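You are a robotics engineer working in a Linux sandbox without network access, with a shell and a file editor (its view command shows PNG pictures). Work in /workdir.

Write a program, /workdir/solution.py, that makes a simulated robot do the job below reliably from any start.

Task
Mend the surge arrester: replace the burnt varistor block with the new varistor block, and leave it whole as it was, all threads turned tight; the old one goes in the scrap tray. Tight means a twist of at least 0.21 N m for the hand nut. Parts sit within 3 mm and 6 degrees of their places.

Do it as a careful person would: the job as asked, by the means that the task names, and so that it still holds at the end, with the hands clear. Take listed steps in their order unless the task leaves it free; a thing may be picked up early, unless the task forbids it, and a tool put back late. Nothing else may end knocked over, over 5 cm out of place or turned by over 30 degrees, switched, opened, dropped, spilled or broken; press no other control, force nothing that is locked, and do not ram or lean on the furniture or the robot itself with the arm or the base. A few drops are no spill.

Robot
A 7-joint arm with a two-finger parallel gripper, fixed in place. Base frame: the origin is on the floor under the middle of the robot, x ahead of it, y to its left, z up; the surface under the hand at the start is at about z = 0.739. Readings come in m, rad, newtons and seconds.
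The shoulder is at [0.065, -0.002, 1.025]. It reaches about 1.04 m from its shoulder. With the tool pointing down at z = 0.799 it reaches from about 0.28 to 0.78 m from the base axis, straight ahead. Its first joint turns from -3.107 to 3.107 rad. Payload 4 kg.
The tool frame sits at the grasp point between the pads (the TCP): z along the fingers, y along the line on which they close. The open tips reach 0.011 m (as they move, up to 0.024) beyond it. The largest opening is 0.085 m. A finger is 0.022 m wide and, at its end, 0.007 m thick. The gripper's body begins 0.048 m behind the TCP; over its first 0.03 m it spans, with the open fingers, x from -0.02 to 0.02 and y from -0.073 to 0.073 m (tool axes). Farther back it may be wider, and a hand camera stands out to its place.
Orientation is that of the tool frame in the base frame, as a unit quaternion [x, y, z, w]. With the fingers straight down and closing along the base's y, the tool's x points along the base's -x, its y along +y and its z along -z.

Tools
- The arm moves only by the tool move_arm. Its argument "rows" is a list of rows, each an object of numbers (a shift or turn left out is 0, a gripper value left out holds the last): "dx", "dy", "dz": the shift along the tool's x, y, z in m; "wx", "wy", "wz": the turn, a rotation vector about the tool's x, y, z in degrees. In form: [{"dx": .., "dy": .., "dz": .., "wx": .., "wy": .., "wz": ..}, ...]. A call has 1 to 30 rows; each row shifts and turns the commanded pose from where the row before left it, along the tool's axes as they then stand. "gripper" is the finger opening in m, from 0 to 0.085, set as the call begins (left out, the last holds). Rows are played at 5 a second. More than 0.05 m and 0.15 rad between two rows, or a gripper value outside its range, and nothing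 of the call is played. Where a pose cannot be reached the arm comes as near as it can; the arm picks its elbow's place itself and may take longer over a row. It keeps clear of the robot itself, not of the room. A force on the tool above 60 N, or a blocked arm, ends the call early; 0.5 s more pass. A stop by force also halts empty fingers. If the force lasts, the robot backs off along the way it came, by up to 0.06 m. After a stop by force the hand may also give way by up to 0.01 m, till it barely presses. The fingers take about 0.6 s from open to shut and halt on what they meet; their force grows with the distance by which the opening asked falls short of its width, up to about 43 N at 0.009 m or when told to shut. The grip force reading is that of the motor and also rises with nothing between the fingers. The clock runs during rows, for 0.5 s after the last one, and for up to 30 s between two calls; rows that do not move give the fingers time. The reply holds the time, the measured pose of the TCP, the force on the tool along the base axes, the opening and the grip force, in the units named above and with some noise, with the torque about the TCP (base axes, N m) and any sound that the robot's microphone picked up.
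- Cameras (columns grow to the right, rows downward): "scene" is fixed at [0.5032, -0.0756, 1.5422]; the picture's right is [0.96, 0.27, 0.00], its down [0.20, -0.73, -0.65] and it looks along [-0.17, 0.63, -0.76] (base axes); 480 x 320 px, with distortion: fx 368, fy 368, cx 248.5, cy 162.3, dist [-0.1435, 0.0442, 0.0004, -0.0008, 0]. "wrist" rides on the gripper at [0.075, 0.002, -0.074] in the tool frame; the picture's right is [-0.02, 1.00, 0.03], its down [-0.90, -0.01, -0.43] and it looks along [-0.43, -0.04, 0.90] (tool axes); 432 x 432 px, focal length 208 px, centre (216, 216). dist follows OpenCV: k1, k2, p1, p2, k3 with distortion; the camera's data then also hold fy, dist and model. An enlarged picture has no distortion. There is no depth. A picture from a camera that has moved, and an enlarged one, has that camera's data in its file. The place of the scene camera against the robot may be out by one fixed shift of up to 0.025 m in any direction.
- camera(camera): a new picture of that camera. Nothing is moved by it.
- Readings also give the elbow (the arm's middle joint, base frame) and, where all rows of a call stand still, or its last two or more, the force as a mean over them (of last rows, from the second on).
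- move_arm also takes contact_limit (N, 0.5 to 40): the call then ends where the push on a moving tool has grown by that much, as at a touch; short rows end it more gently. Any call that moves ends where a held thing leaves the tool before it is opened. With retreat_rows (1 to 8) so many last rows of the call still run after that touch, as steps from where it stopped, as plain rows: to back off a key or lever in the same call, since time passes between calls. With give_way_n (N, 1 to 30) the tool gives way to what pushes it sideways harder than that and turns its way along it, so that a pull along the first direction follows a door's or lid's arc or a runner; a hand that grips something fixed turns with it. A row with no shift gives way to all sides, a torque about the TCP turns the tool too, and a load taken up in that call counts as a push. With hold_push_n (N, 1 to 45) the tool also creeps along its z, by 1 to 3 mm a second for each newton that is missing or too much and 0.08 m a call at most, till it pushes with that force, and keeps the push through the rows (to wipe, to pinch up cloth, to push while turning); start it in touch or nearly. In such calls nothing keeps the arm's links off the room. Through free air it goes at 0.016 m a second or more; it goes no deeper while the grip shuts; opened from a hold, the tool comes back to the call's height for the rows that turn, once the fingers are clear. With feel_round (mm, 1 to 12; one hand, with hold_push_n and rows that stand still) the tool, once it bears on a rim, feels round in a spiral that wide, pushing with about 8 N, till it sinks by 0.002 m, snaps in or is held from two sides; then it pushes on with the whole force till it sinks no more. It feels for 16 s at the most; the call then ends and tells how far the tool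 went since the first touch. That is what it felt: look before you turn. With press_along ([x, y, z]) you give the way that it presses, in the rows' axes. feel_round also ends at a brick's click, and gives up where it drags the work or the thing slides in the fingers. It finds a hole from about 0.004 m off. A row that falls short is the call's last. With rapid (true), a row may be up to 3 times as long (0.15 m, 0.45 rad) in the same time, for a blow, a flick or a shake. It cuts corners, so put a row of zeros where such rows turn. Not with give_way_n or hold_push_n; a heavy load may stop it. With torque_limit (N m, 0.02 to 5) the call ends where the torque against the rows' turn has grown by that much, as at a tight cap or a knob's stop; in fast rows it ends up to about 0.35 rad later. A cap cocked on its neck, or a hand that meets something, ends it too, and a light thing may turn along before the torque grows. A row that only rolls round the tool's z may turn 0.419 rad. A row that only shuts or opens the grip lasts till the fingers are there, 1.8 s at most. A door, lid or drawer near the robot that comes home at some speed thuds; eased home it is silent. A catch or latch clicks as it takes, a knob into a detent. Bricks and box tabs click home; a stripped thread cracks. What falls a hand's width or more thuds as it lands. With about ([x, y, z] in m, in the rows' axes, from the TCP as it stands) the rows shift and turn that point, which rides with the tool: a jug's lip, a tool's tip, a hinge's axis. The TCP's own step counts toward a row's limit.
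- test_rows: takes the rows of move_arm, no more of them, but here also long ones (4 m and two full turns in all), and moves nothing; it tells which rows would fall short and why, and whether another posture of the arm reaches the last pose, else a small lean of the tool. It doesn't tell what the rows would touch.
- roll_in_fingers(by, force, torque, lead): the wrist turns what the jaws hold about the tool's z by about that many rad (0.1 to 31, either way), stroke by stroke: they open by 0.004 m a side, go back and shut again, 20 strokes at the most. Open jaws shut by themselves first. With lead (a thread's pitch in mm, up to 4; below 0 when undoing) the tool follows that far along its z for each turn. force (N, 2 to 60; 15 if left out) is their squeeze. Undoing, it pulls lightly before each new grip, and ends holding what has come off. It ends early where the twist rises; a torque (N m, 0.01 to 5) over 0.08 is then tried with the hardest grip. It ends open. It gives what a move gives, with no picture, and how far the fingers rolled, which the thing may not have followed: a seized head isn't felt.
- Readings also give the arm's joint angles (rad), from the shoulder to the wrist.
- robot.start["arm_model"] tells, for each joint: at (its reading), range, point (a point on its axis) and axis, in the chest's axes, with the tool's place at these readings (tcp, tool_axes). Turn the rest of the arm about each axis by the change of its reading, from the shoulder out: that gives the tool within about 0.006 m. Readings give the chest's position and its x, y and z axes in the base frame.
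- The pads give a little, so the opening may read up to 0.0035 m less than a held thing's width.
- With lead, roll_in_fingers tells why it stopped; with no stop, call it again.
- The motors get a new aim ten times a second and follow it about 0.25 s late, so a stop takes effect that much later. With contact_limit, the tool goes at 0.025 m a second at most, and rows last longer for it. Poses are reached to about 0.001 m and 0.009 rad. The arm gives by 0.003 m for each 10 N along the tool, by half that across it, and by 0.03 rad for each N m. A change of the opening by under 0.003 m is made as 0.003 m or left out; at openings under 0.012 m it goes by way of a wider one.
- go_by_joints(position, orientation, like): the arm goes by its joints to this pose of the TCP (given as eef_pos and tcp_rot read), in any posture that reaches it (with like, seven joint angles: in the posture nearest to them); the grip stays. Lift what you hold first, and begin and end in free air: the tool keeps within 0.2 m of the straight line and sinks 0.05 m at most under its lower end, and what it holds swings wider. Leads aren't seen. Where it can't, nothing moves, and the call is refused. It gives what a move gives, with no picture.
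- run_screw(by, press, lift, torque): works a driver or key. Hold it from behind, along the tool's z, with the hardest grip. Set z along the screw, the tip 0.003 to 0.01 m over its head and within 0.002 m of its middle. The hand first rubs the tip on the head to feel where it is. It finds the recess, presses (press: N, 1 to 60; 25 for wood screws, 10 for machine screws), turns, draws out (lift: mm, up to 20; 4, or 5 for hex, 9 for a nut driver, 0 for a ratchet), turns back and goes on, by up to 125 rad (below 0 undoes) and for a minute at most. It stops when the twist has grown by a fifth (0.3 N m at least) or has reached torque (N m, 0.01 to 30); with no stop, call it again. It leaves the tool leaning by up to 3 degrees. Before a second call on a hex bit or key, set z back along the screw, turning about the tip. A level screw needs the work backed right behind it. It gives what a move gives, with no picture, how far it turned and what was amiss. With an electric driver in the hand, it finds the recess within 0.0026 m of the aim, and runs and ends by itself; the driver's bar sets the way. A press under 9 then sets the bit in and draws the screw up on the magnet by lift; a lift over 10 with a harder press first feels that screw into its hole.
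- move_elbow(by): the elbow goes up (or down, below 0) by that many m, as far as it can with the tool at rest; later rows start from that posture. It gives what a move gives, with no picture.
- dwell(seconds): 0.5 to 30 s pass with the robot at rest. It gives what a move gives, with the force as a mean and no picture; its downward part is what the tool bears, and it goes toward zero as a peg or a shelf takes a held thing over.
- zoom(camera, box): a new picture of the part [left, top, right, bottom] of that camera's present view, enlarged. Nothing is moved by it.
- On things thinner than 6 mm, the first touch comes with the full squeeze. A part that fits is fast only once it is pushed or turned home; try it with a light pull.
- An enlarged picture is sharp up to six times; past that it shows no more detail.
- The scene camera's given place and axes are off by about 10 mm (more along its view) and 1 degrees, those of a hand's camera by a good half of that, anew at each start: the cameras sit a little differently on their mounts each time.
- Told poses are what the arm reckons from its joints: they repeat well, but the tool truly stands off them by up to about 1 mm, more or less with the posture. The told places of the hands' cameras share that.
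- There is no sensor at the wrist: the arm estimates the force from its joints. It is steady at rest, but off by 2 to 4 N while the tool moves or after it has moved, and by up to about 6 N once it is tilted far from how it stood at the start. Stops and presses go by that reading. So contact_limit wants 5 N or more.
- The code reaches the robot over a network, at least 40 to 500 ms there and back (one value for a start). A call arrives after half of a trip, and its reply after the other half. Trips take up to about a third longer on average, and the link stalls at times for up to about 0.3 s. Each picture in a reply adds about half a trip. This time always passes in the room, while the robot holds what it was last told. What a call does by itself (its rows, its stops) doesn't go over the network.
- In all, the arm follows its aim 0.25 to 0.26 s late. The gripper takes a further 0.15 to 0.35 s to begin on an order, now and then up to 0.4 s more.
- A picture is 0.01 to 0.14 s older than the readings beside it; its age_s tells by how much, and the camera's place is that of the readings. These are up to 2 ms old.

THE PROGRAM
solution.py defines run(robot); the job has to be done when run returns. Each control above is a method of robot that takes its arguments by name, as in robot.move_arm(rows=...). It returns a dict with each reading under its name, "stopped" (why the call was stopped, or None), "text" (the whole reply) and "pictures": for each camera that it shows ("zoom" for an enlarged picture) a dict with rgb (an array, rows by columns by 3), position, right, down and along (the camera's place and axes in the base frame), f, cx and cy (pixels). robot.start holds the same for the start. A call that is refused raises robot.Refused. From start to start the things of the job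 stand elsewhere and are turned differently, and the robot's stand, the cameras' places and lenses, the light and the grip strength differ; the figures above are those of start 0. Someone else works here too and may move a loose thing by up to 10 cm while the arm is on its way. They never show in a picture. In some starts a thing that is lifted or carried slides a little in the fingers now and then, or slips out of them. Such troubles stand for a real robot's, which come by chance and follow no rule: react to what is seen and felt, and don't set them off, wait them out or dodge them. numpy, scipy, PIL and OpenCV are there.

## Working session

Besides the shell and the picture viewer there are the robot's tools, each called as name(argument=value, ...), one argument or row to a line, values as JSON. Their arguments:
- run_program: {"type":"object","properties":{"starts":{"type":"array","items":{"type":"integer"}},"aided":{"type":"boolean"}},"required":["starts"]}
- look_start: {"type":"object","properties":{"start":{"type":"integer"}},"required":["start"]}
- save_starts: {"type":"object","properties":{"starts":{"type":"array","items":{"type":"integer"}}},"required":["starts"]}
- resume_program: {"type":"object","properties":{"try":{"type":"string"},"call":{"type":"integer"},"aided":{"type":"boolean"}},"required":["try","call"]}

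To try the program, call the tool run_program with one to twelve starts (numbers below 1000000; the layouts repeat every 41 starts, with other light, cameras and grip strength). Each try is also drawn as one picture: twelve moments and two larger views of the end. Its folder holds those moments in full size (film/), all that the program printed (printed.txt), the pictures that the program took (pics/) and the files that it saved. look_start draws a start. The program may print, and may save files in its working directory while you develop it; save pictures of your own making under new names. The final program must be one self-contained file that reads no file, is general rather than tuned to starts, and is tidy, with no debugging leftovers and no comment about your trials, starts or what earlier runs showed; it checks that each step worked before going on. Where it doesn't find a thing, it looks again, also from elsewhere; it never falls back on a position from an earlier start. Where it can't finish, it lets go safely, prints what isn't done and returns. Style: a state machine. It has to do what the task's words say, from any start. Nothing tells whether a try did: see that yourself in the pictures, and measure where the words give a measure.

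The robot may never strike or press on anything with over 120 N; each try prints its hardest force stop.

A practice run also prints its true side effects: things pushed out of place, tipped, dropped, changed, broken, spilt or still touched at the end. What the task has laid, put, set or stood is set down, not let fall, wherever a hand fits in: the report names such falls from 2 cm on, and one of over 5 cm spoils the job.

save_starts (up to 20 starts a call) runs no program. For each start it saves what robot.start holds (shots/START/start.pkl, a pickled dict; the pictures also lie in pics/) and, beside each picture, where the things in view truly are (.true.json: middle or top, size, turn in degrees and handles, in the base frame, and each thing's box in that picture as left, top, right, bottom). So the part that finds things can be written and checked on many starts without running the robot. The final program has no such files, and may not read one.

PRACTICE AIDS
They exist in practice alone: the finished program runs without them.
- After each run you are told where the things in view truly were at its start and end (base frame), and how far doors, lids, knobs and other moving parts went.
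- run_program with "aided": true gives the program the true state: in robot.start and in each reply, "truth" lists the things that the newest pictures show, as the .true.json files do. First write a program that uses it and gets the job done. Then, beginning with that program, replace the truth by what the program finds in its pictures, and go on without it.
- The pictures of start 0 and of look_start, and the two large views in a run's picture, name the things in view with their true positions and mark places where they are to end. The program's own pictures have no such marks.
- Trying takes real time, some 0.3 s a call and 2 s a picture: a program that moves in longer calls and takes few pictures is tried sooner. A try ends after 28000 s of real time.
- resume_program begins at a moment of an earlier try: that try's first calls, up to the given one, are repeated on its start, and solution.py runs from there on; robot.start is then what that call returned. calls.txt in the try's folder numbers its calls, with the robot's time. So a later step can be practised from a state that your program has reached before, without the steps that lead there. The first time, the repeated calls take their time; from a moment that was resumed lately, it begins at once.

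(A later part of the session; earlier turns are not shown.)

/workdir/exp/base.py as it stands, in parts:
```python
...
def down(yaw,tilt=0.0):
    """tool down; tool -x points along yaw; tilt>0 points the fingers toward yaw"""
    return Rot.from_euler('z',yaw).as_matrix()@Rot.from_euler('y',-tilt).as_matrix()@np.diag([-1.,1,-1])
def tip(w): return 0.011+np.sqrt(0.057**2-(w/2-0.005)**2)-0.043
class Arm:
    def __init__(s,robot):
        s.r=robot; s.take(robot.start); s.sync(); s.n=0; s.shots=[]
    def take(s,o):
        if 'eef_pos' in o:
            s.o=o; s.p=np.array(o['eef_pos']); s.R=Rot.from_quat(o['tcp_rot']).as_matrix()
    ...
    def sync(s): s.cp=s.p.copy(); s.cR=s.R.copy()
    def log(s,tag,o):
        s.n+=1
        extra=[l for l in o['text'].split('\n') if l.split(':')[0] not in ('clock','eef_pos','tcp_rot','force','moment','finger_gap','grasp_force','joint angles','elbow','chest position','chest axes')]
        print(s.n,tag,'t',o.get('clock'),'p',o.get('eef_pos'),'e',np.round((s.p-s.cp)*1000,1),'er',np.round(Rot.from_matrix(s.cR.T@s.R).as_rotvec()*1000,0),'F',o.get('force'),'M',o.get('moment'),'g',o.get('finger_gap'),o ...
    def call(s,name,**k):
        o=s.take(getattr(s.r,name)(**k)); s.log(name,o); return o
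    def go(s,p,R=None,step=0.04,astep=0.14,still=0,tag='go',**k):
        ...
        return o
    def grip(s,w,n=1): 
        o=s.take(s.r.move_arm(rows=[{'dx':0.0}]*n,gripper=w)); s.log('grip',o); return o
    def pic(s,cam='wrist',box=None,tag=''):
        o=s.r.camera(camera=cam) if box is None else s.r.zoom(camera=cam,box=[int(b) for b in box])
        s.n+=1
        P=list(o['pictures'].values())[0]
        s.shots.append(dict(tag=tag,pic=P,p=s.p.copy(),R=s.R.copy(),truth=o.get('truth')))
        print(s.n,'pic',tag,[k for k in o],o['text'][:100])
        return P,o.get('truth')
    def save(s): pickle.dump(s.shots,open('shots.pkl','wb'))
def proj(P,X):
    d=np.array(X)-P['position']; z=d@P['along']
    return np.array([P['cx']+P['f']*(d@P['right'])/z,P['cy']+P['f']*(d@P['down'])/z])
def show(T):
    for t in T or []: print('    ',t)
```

View /workdir/v/a.png

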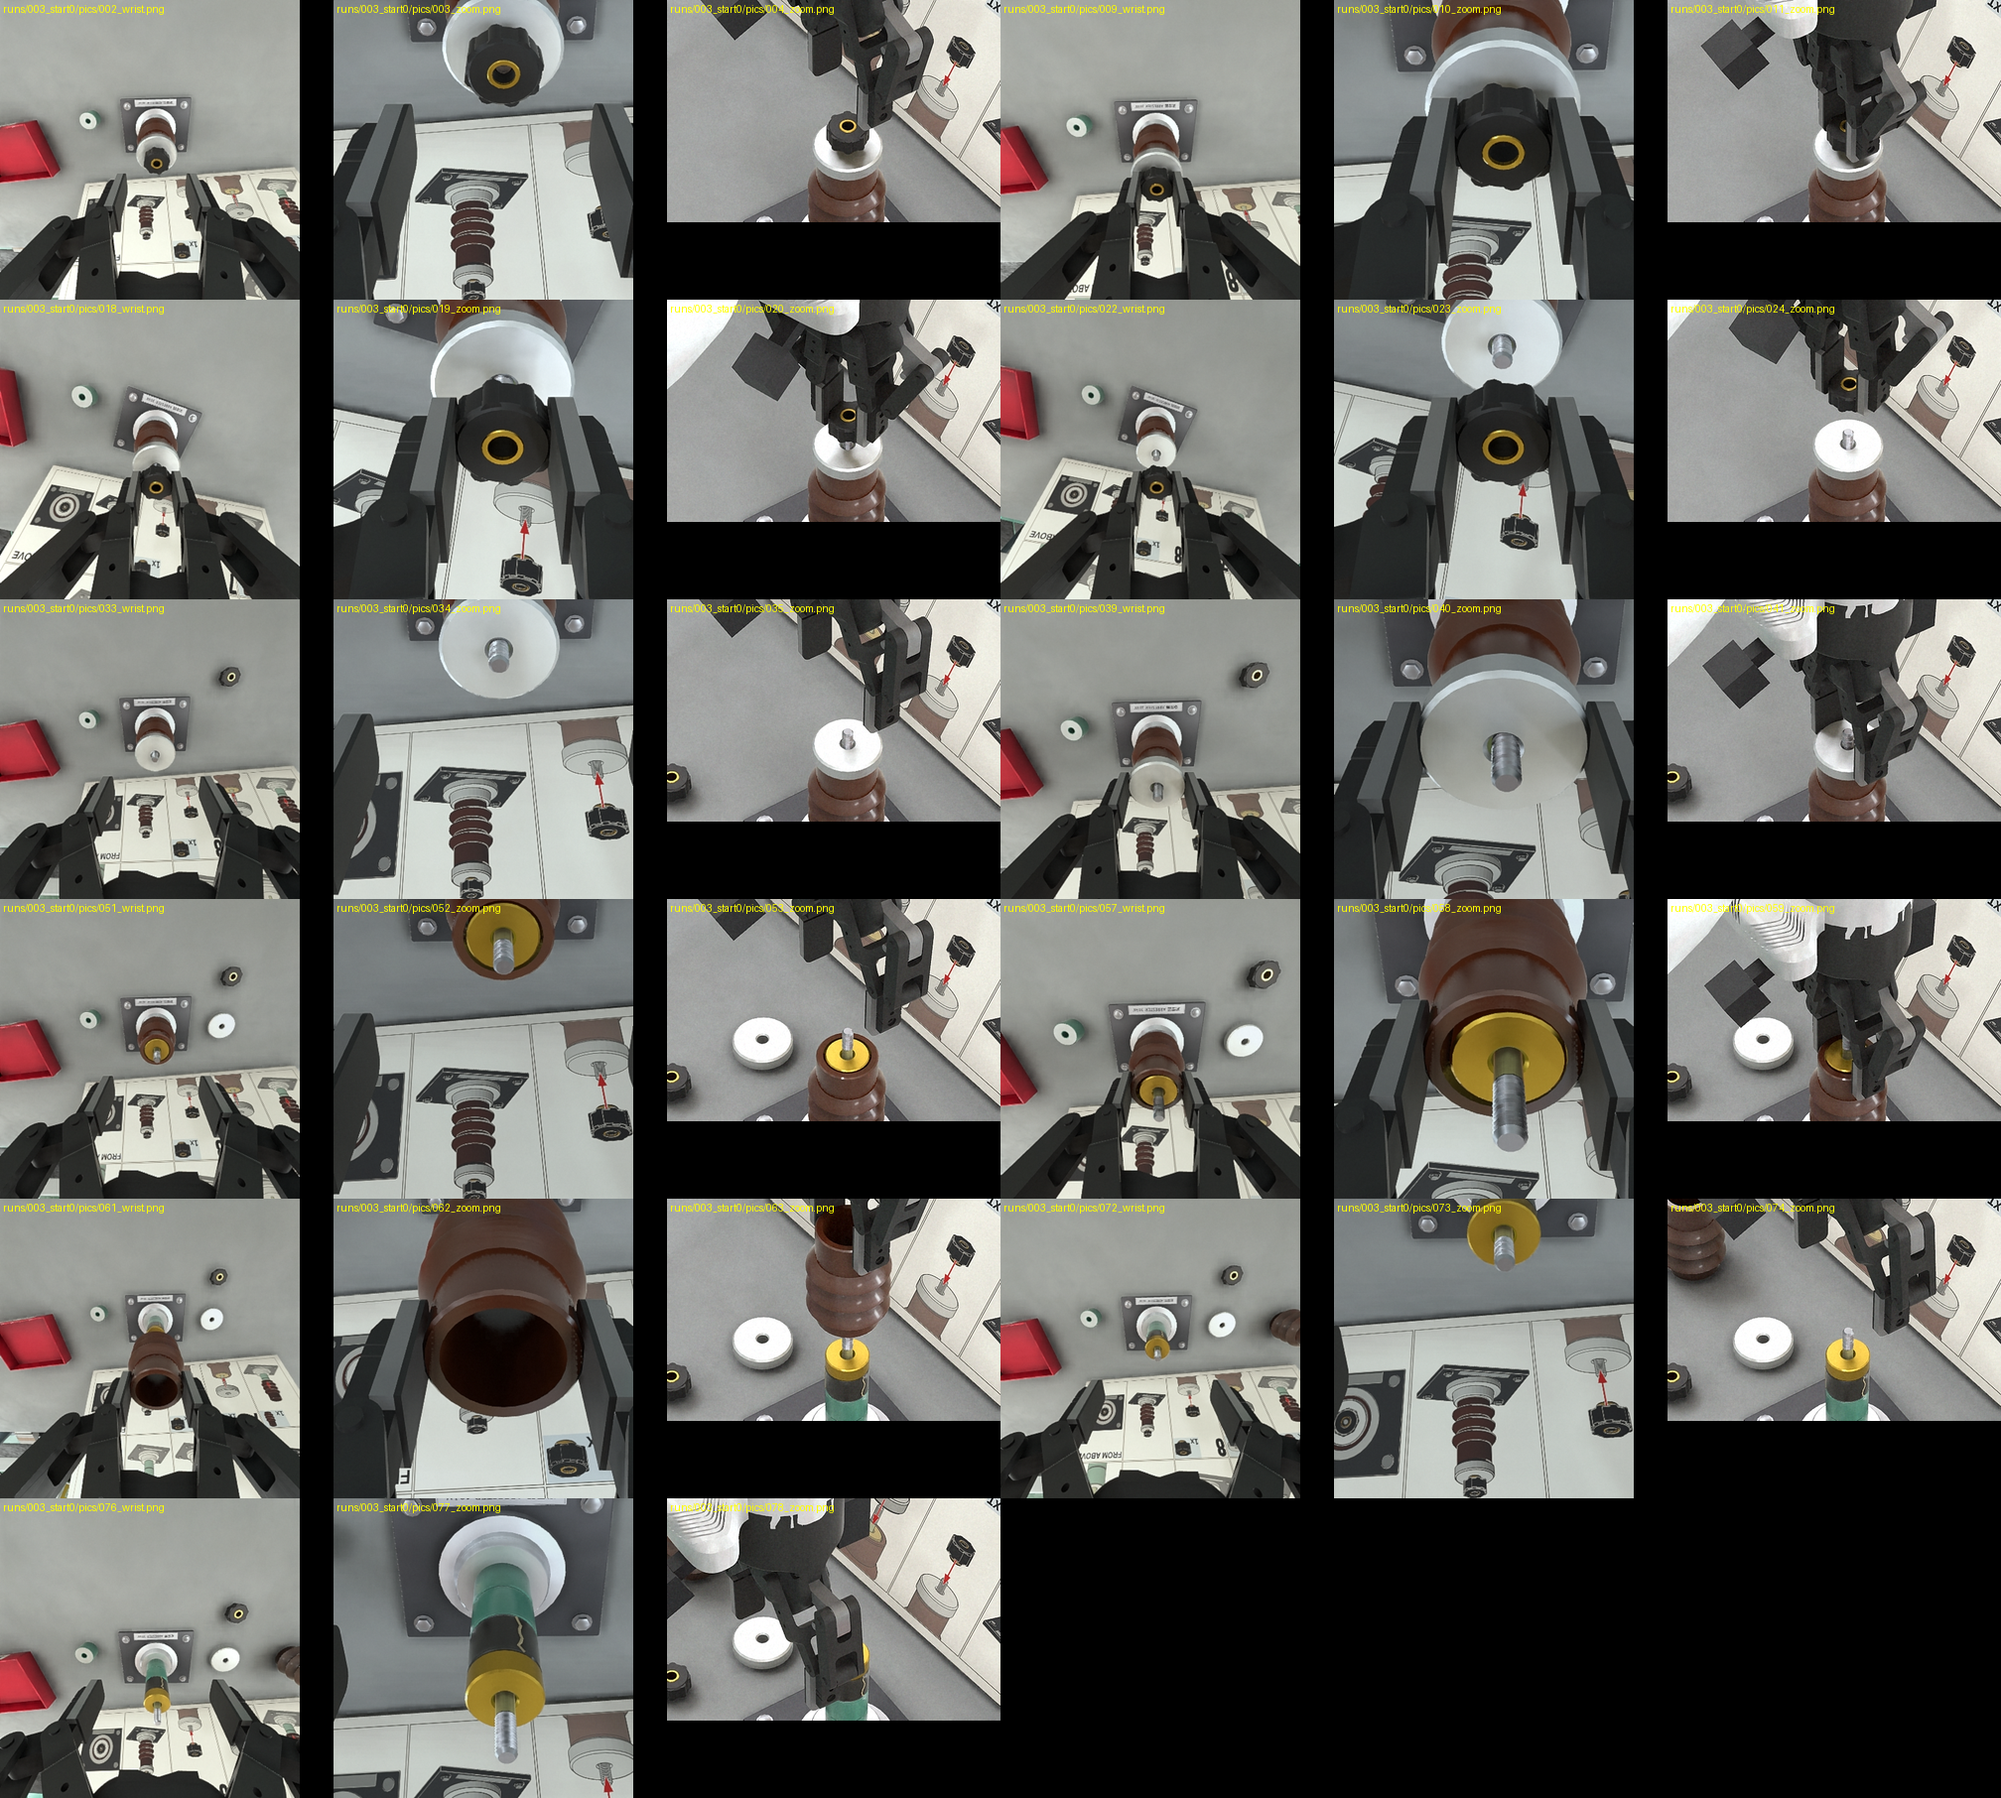

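```bash
cd /workdir; python3 - <<'EOF'
s=open('exp/base.py').read()
s=s.replace("'chest position','chest axes')]","'chest position','chest axes','mean force') and not l.startswith(('joints allow','stopped'))]")
s=s.replace("o['stopped'],extra,list(o['pictures']))","(o['stopped'] or '')[:150],extra or '')")
s=s.replace("print(s.n,'pic',tag,[k for k in o],o['text'][:100])","print(s.n,'pic',tag)")
s=s.replace("truth=o.get('truth')))","truth=o.get('truth'),gap=s.o['finger_gap'],q=s.o['joint angles']))")
s=s.replace("    def grip(s","""    def settle(s,p,R=None,n=3):
        p=np.array(p,float)
        for i in range(n):
            e=p-s.p
            if np.linalg.norm(e)<0.0004: break
            s.go(s.cp+e*0.8,tag='settle')
    def zoomat(s,X,half,tag):
        Rm,tm=s.mount
        C=s.R@Rm; P=dict(position=s.p+s.R@tm,right=C[:,0],down=C[:,1],along=C[:,2],f=s.f,cx=216,cy=216)
        u=proj(P,X); h=max(36,half*s.f/((np.array(X)-P['position'])@P['along']))
        u=np.clip(u,h,432-h)
        return s.pic(box=[u[0]-h,u[1]-h,u[0]+h,u[1]+h],tag=tag)
    def grip(s""")
s=s.replace("s.n=0; s.shots=[]","""s.n=0; s.shots=[]
        P=robot.start['pictures']['wrist']; s.f=P['f']
        s.mount=(s.R.T@np.array([P['right'],P['down'],P['along']]).T, s.R.T@(P['position']-s.p))""")
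open('exp/base.py','w').write(s)
EOF
cat > exp/e2.py <<'EOF'
def run(robot):
    a=Arm(robot)
    try: job(robot,a)
    finally: a.save()
def job(robot,a):
    T={t['name']:t for t in robot.start['truth']}
    SC=robot.start['pictures']['scene']
    c=np.array(T['hand nut']['centre'][:2]); tz=T['varistor block']['foot_top_z'][0]
    yaw=np.arctan2(c[1],c[0]-0.06); R=down(yaw); rad=np.hypot(c[1],c[0]-0.06)
    out=np.array([np.cos(yaw),np.sin(yaw)]); left=np.array([-out[1],out[0]])
    ptop=T['end plate']['foot_top_z'][1]; ntop=T['hand nut']['foot_top_z'][1]
    hf,ht=T['porcelain housing']['foot_top_z']
    S=(ptop-tz)/0.120; bh=0.0227*S
    a.go([*(c-out*0.06-left*0.05),1.10],R,gripper=0.085,still=1)
    a.pic(tag='over'); a.pic(box=[0,30,240,270],tag='overR'); a.pic(box=[192,30,432,270],tag='overL'); a.pic('scene',tag='scene')
    N=np.array([*c,ntop])
    for dy,tl,o,l,h in [(0,0,0,0,0.16),(0,0,0.05,0.06,0.08),(0,0,0.05,-0.06,0.08),(0,0,0,0,0.035),(0,0.4,0,0,0.04),(0,-0.3,0,0,0.04),(-1.2,0,0,0,0.035),(0.6,0,0,0,0.035),(1.6,0,0,0,0.035)]:
        a.go([*(c+out*o+left*l),ntop+h],down(yaw+dy,tl),still=1)
        a.zoomat(N,0.036,'cal')
    def truth(name,near):
        P,t=a.pic(tag='wide '+name)
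        c_=[x for x in t if x['name']==name and 'centre' in x]
        x=min(c_,key=lambda x:np.linalg.norm(np.array(x['centre'])-near)); print('    ',x); return x
    safe=ptop+0.075
    a.go([*c,ntop+0.035],R,gripper=0.05)
    a.go([*c,ntop+0.011],step=0.01); a.settle([*c,ntop+0.011])
    for i in range(5):
        o=a.call('roll_in_fingers',by=-31,force=30,lead=-1.5); print(o['joint angles'])
        if o['finger_gap']<0.034*S: break
    a.sync()
    def polar(r,s_): 
        an=yaw+s_/r; return np.array([0.06+r*np.cos(an),r*np.sin(an)]),an
    spots={'hand nut':polar(rad-0.09,0.12),'end plate':polar(rad-0.01,0.21),'porcelain housing':polar(rad-0.05,0.33),'pressure disc':polar(rad-0.01,0.12),'b2':polar(rad-0.09,0.20),'b1':polar(rad-0.14,0.16)}
    def inhand(name,below,h):
        P,t=a.zoomat(a.p+a.R@[0,0,below-h*0.7],0.04 if h>0.05 else 0.032,'held '+name)
        x=[x for x in t if x['name']==name and 'centre' in x]
        if x:
            x=min(x,key=lambda x:np.linalg.norm(np.array(x['centre'])-a.p)); print('     HELD',name,np.round(a.R.T@(x['centre']-a.p)*1000-[0,0,1000*(below-h/2)],1),'tilt',x['tilt'])
    def park(name,xy,an,below,h,w,floor=tz):
        a.go([*c,ptop+0.02+below],step=0.008,tag='lift'); inhand(name,below,h)
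        a.go([*xy,a.cp[2]],down(an),tag='carry')
        a.go([*xy,floor+below+0.008],tag='lower'); inhand(name,below,h)
        a.go([*xy,floor+below-0.006],step=0.002,contact_limit=6,tag='set')
        a.grip(w)
        a.go([*xy,safe])
    park('hand nut',*spots['hand nut'],0.011+0.017*S,0.017*S,0.05)
    def take(name,top,depth,w):
        a.go([*c,safe],R,gripper=min(0.085,w+0.025))
        a.go([*(c-out*0.02),ptop+0.045]); a.zoomat([*c,top],0.04,'stack '+name)
        z=top-depth+tip(w)
        a.go([*c,ptop+0.045])
        a.go([*c,z],step=0.005,contact_limit=8,tag='descend'); a.settle([*c,z]); a.grip(w-0.012)
        return a.p[2]
    z=take('end plate',ptop,0.009*S,0.048*S); park('end plate',*spots['end plate'],z-ptop+0.0114*S,0.0114*S,0.075)
    z=take('porcelain housing',ht,0.014*S,0.043*S); park('porcelain housing',*spots['porcelain housing'],z-hf,ht-hf,0.07)
    a.go([*(c-out*0.07),safe],R,gripper=0.085); a.go([*(c-out*0.07),ptop+0.02]); P,t=a.zoomat([*c,hf+0.045],0.06,'column')
    seat=int(round(([x for x in t if x['name'].startswith('burnt')][0]['foot_top_z'][0]-hf)/bh)); print('SEAT',seat)
    a.go([*(c-out*0.07),safe])
    dtop=hf+3.5*bh
    z=take('pressure disc',dtop,0.009*S,0.03*S); park('pressure disc',*spots['pressure disc'],z-dtop+bh/2,bh/2,0.055)
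    for k in (2,1):
        if k>seat:
            z=take('varistor block',hf+(k+1)*bh,0.012 if k==2 else 0.008,0.03*S); park('varistor block',*spots['b%d'%k],z-hf-k*bh,bh,0.055)
    if seat==0:
        take('burnt varistor block',hf+bh,0.008,0.03*S); return
    z=take('burnt varistor block',hf+(seat+1)*bh,0.012 if seat==2 else 0.008,0.03*S)
    P,t=a.pic('scene',tag='scene'); tr=[x for x in t if x['name']=='scrap tray'][0]; tr=np.array(tr.get('top',tr.get('centre')))[:2]
    park('burnt varistor block',tr,np.arctan2(tr[1],tr[0]-0.06),z-hf-seat*bh,bh,0.045,tz+0.004)
    def fetch(name,xy,an,h,depth,w,foot):
        a.go([*xy,safe],down(an),gripper=min(0.085,w+0.025))
        xy=np.array(truth(name,[*xy,tz])['centre'][:2])
        a.go([*xy,tz+h+0.05]); P,t=a.zoomat([*xy,tz+h],0.04,'table '+name)
        x=min([x for x in t if x['name']==name],key=lambda x:np.linalg.norm(np.array(x['centre'][:2])-xy)); print('    ',x); xy=np.array(x['centre'][:2])
        z=tz+h-depth+tip(w); a.go([*xy,z],step=0.01); a.settle([*xy,z]); a.grip(w-0.012); below=a.p[2]-tz
        a.go([*xy,ptop+0.025+below],tag='lift'); inhand(name,below,h)
        a.go([*c,ptop+0.025+below],R,tag='carry'); a.go([*c,ptop+0.019+below]); a.settle([*c,ptop+0.019+below]); inhand(name,below,h)
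        a.go(a.cp+[0,0,foot+below-0.003-a.cp[2]],step=0.004,contact_limit=7,tag='insert'); print('     LEFT',name,round((a.p[2]-below-foot)*1000,1))
        if name=='hand nut': return
        a.grip(min(0.085,w+0.02)); a.go([*a.cp[:2],ptop+0.045]); a.go([*(c-out*0.02),ptop+0.045]); a.zoomat([*c,foot+h],0.04,'built '+name); a.go([*a.cp[:2],safe])
    nb=np.array(T['varistor block']['centre'][:2]); an=np.arctan2(nb[1],nb[0]-0.06)
    if np.linalg.norm(nb-c)<0.15:
        an=np.arctan2(*(c-nb)[::-1]); an=yaw+(an-yaw+2.2)%(2*np.pi)-2.2
        a.go([*nb,safe],down((an+yaw)/2))
    fetch('varistor block',nb,an,bh,0.012 if seat==2 else 0.008,0.03*S,hf+seat*bh)
    if seat==1: fetch('varistor block',*spots['b2'],bh,0.012,0.03*S,hf+2*bh)
    fetch('pressure disc',*spots['pressure disc'],bh/2,0.009*S,0.03*S,hf+3*bh)
    fetch('porcelain housing',*spots['porcelain housing'],ht-hf,0.014*S,0.043*S,hf)
    fetch('end plate',*spots['end plate'],0.0114*S,0.009*S,0.048*S,dtop)
    fetch('hand nut',*spots['hand nut'],0.017*S,0.012*S,0.027*S,ptop)
    for i in range(6):
        o=a.call('roll_in_fingers',by=31,force=30,lead=1.5,torque=0.35); print(o['joint angles'],o['stopped'])
        if o['stopped']: break
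    a.sync(); a.go(a.cp+[0,0,0.03],gripper=0.06); a.go(a.cp,R); P,t=a.zoomat(N,0.036,'end'); show([x for x in t if x['name'] in('hand nut','end plate')]); a.go(a.cp+[0,0,0.1])
    print('SEAT',seat,'.'*1500)
EOF
cat exp/base.py exp/e2.py > solution.py
```

```text
(no output)
```

run_program(
  starts=[0,1,2,4],
  aided=true,
)

```text
start 0: the program crashed; ended at 375 s after 156 calls; force stops 0; side effects: none; picture: runs/004_start0/film.png
truly, at the start (base frame, m): varistor block middle [0.408, 0.442, 0.751], turned -158.0 degrees; porcelain housing middle [0.331, 0.532, 0.807], turned -41.0 degrees; end plate middle [0.331, 0.532, 0.853], turned -41.0 degrees; hand nut middle [0.331, 0.532, 0.869], turned -28.0 degrees; scrap tray top [0.584, 0.378, 0.743], turned -34.0 degrees
truly, at the end (base frame, m): varistor block middle [0.331, 0.532, 0.779], turned -41.0 degrees; varistor block middle [0.331, 0.532, 0.802], turned -40.0 degrees; varistor block middle [0.171, 0.511, 0.754], turned -101.0 degrees; pressure disc middle [0.215, 0.566, 0.745], turned -29.0 degrees; porcelain housing middle [-0.012, 0.543, 0.779], turned -3.0 degrees; end plate middle [0.118, 0.564, 0.745], turned -27.0 degrees; hand nut middle [0.176, 0.479, 0.748], turned -134.0 degrees; burnt varistor block middle [0.584, 0.378, 0.755], turned -67.0 degrees; scrap tray top [0.584, 0.378, 0.743], turned -34.0 degrees; leaflet middle [0.424, 0.751, 0.882], turned -36.0 degrees; voltage detector middle [0.526, 1.016, 0.868], turned 12.0 degrees; scrap tray middle [0.584, 0.378, 0.754], turned -34.0 degrees
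 e [81.7 93.2 -0.4] er [ -2. -13. 768.] F [0.2, 0.7, 1.5] M [-0.07, 0.12, 0.15] g 0.0504 0.0  
149 go t 367.3 p [0.2989, 0.5479, 0.9037] e [81.2 93.1 -0.3] er [ -2. -13. 768.] F [0.2, -0.4, 1.1] M [-0.03, 0.02, -0.01] g 0.0504 0.0  
150 go t 368.6 p [0.4152, 0.5176, 0.9045] e [93.3  3.4  0.5] er [ -8.  -7. 764.] F [-1.6, 0.5, 0.5] M [-0.14, -0.26, 0.1] g 0.0504 0.1  
151 pic built pressure disc
152 go t 369.9 p [0.4154, 0.5181, 0.9343] e [93.5  3.9  0.3] er [ -2.  -8. 766.] F [-0.8, -0.2, 0.9] M [0.04, -0.16, 0.08] g 0.0504 0.1  
153 go t 372.5 p [0.2797, 0.6707, 0.9337] e [291.8 128.4  -0.3] er [   8.  -13. 1001.] F [-0.3, -1.5, 0.3] M [0.25, 0.01, 0.16] g 0.0684 0.1  ['out of reach, approached as far as the arm can: row 6 (row 6: joint 4 at its end (1 is at the shoulder); short by 0.019 m and 0.035 rad)']
154 pic wide porcelain housing
     {'name': 'porcelain housing', 'centre': [-0.012, 0.543, 0.779], 'size': [0.055, 0.055, 0.079], 'yaw': -3.0, 'tilt': 0, 'foot_top_z': [0.739, 0.819]}
155 go t 374.1 p [0.2806, 0.6721, 0.8682] e [292.6 129.1   0.2] er [   7.  -14. 1001.] F [-1.0, -2.1, 1.6] M [0.3, -0.11, 0.21] g 0.0684 0.0  
Traceback (most recent call last):
  File "solution.py", line 67, in run
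    try: job(robot,a)
         ~~~^^^^^^^^^
  File "solution.py", line 151, in job
    fetch('porcelain housing',*spots['porcelain housing'],ht-hf,0.014*S,0.043*S,hf)
    ~~~~~^^^^^^^^^^^^^^^^^^^^^^^^^^^^^^^^^^^^^^^^^^^^^^^^^^^^^^^^^^^^^^^^^^^^^^^^^^
  File "solution.py", line 136, in fetch
    a.go([*xy,tz+h+0.05]); P,t=a.zoomat([*xy,tz+h],0.04,'table '+name)
                               ~~~~~~~~^^^^^^^^^^^^^^^^^^^^^^^^^^^^^^^
  File "solution.py", line 49, in zoomat
    return s.pic(box=[u[0]-h,u[1]-h,u[0]+h,u[1]+h],tag=tag)
           ~~~~~^^^^^^^^^^^^^^^^^^^^^^^^^^^^^^^^^^^^^^^^^^^
  File "solution.py", line 53, in pic
    o=s.r.camera(camera=cam) if box is None else s.r.zoom(camera=cam,box=[int(b) for b in box])
                                                 ~~~~~~~~^^^^^^^^^^^^^^^^^^^^^^^^^^^^^^^^^^^^^^
Refused: -2776 is not a number from 0 to 432

start 1: the program ran to its end; ended at 750 s after 260 calls; force stops 0; side effects: none; picture: runs/004_start1/film.png
truly, at the start (base frame, m): varistor block middle [0.349, 0.461, 0.75], turned -31.0 degrees; porcelain housing middle [0.286, 0.566, 0.809], turned -39.0 degrees; end plate middle [0.286, 0.566, 0.856], turned -39.0 degrees; hand nut middle [0.286, 0.566, 0.873], turned 115.0 degrees; scrap tray top [0.468, 0.342, 0.742], turned 170.0 degrees; scrap tray middle [0.468, 0.342, 0.753], turned 170.0 degrees; leaflet middle [0.367, 0.743, 0.861], turned -41.0 degrees
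truly, at the end (base frame, m): porcelain housing middle [0.286, 0.566, 0.809], turned -50.0 degrees; end plate middle [0.286, 0.567, 0.856], turned -40.0 degrees; hand nut middle [0.286, 0.566, 0.871], turned 87.0 degrees; burnt varistor block middle [0.468, 0.343, 0.754], turned -67.0 degrees; scrap tray top [0.468, 0.342, 0.742], turned 170.0 degrees; leaflet middle [0.367, 0.743, 0.861], turned -41.0 degrees; scrap tray middle [0.468, 0.342, 0.754], turned 170.0 degrees
truly, parts that move: proving unit power switch turns from -18 (shut) to 18 (open) degrees: -18 at the start, -18 to -18 on the way, -18 at the end
.4 -0.4 -6.5] er [  -21.    -3. -2689.] F [-1.6, -3.2, 3.1] M [0.41, -0.11, 0.14] g 0.0408 0.0 the twist at the wrist rose to the torque asked for ['fingers rolled: 1.641', 'strokes: 3']
[1.119, 0.857, -0.154, 1.044, 0.117, 1.262, -0.515] the twist at the wrist rose to the torque asked for
257 go t 744.0 p [0.2856, 0.5664, 0.9228] e [-0.2  0.4  0.1] er [0. 0. 0.] F [-0.4, -3.3, 2.3] M [0.4, -0.19, 0.16] g 0.0608 0.0  
258 go t 748.7 p [0.2856, 0.5667, 0.9227] e [-0.2  0.7 -0. ] er [ 0.  0. -0.] F [-1.0, -2.4, 0.5] M [0.22, -0.09, 0.01] g 0.0608 0.1  
259 pic end
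     {'name': 'end plate', 'centre': [0.286, 0.567, 0.856], 'size': [0.049, 0.049, 0.012], 'yaw': -40.0, 'tilt': 0, 'foot_top_z': [0.85, 0.862]}
     {'name': 'hand nut', 'centre': [0.286, 0.566, 0.871], 'size': [0.028, 0.028, 0.018], 'yaw': 87.0, 'tilt': 0, 'foot_top_z': [0.862, 0.88]}
260 go t 750.1 p [0.2856, 0.5664, 1.0232] e [-0.2  0.4  0.5] er [ 0.  0. -3.] F [-0.5, -1.8, 1.4] M [0.12, -0.07, 0.11] g 0.0608 0.0  
SEAT 1 ............................................................................................................................................................................................................................................................................................................................................................................................................................................................................................................................................................................................................................................................................................................................................................................................................................................................................................................................................................................................................................................................................................................................................................................................................................................................................................................................................................................................................................................................................................................................................................

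start 2: the program ran to its end; ended at 527 s after 263 calls; force stops 0; side effects: sa housing on the floor; picture: runs/004_start2/film.png
truly, at the start (base frame, m): varistor block middle [0.255, 0.396, 0.742], turned -95.0 degrees; porcelain housing middle [0.165, 0.585, 0.8], turned -34.0 degrees; end plate middle [0.165, 0.585, 0.847], turned -34.0 degrees; hand nut middle [0.165, 0.585, 0.864], turned 88.0 degrees; scrap tray top [0.343, 0.492, 0.735], turned -70.0 degrees
truly, at the end (base frame, m): varistor block middle [0.165, 0.585, 0.771], turned -34.0 degrees; varistor block middle [0.164, 0.584, 0.795], turned -79.0 degrees; varistor block middle [0.165, 0.586, 0.818], turned -34.0 degrees; pressure disc middle [0.165, 0.585, 0.835], turned -34.0 degrees; end plate middle [0.313, 0.471, 0.752], turned -52.0 degrees; hand nut middle [0.409, 0.458, 0.749], turned 112.0 degrees; burnt varistor block middle [0.343, 0.491, 0.747], turned -55.0 degrees; scrap tray top [0.344, 0.491, 0.735], turned -70.0 degrees; leaflet middle [0.352, 0.783, 0.854], turned -30.0 degrees; scrap tray middle [0.344, 0.491, 0.747], turned -70.0 degrees
n nothing ['heard: thud', 'fingers rolled: 5.411', 'strokes: 2']
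[1.063, 0.84, -0.887, 0.878, 0.613, 1.602, 0.789] the grip shut on nothing
260 go t 521.0 p [0.1675, 0.5866, 1.0549] e [ 0.  -0.6  1.1] er [-1.  3.  3.] F [0.5, -0.5, 0.1] M [0.29, 0.04, -0.01] g 0.0596 0.0  
261 go t 524.6 p [0.1671, 0.587, 1.0544] e [-0.4 -0.2  0.6] er [ 3. -3.  2.] F [-0.3, 0.5, -1.5] M [-0.27, 0.07, -0.11] g 0.0596 0.0  
262 pic end
     {'name': 'end plate', 'centre': [0.313, 0.471, 0.752], 'size': [0.048, 0.048, 0.012], 'yaw': -52.0, 'tilt': 31, 'foot_top_z': [0.734, 0.77]}
     {'name': 'hand nut', 'centre': [0.409, 0.458, 0.749], 'size': [0.028, 0.028, 0.017], 'yaw': 112.0, 'tilt': 90, 'foot_top_z': [0.732, 0.765]}
263 go t 526.8 p [0.1676, 0.5862, 1.1371] e [  0.1  -1.  -16.7] er [-2. -4.  2.] F [-0.9, -0.1, -0.5] M [0.0, 0.06, -0.04] g 0.0596 0.0  ['out of reach, approached as far as the arm can: row 3 (row 3: joint 6, 7 at its end (1 is at the shoulder); short by 0.017 m and 0.0 rad)']
SEAT 1 ..........................................................................................................................................................................................................................................................................................................................................................................................................................................................................................................................................................................................................................................................................................................................................................................................................................................................................................................................................................................................................................................................................................................................................................................................................................................................................................................................................................................................................................................................................................................................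..................................

start 4: the program ran to its end; ended at 757 s after 223 calls; force stops 0; side effects: none; picture: runs/004_start4/film.png
truly, at the start (base frame, m): varistor block middle [0.481, -0.376, 0.758], turned -19.0 degrees; porcelain housing middle [0.642, -0.081, 0.817], turned -102.0 degrees; end plate middle [0.642, -0.081, 0.864], turned -102.0 degrees; hand nut middle [0.642, -0.081, 0.881], turned 77.0 degrees; scrap tray top [0.52, -0.208, 0.75], turned -130.0 degrees; scrap tray middle [0.52, -0.208, 0.762], turned -130.0 degrees
truly, at the end (base frame, m): varistor block middle [0.642, -0.081, 0.835], turned 16.0 degrees; pressure disc middle [0.64, 0.061, 0.752], turned 94.0 degrees; porcelain housing middle [0.643, -0.081, 0.817], turned -101.0 degrees; end plate middle [0.625, 0.128, 0.752], turned -79.0 degrees; hand nut middle [0.642, -0.081, 0.879], turned -171.0 degrees; burnt varistor block middle [0.52, -0.209, 0.762], turned -118.0 degrees; scrap tray top [0.52, -0.208, 0.75], turned -130.0 degrees; scrap tray middle [0.52, -0.208, 0.762], turned -130.0 degrees; leaflet middle [0.839, -0.285, 0.869], turned -111.0 degrees
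  0.7 -4.8] er [   -8.    24. -1056.] F [-0.3, 0.2, 0.3] M [0.11, -0.05, -0.03] g 0.0403 0.7 the twist at the wrist rose to the torque asked for ['fingers rolled: 8.744', 'strokes: 5']
[0.099, 0.817, 0.503, 1.152, -0.374, 1.276, -1.847] the twist at the wrist rose to the torque asked for
220 go t 752.7 p [0.6424, -0.0804, 0.9333] e [-0.6  0.   0.3] er [0. 0. 0.] F [-0.1, 0.1, -0.6] M [0.09, 0.12, -0.1] g 0.0603 0.0  
221 go t 755.1 p [0.6432, -0.0799, 0.9333] e [0.2 0.5 0.3] er [-2. -2.  6.] F [-0.3, -0.8, -0.3] M [0.15, -0.04, 0.07] g 0.0603 0.0  
222 pic end
     {'name': 'end plate', 'centre': [0.625, 0.128, 0.752], 'size': [0.049, 0.049, 0.012], 'yaw': -79.0, 'tilt': 0, 'foot_top_z': [0.746, 0.758]}
     {'name': 'hand nut', 'centre': [0.642, -0.081, 0.879], 'size': [0.028, 0.028, 0.018], 'yaw': -171.0, 'tilt': 0, 'foot_top_z': [0.87, 0.888]}
223 go t 756.8 p [0.6433, -0.0805, 1.0331] e [ 0.3 -0.1  0.1] er [4. 2. 2.] F [0.0, -0.4, -0.1] M [0.08, 0.01, -0.01] g 0.0603 0.1  
SEAT 2 .........................................................................................................................................................................................................................................................................................................................................................................................................................................................................................................................................................................................................................................................................................................................................................................................................................................................................................................................................................................................................................................................................................................................................................................................................................................................................................................................................................................................................................................................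...................................................................................................
```

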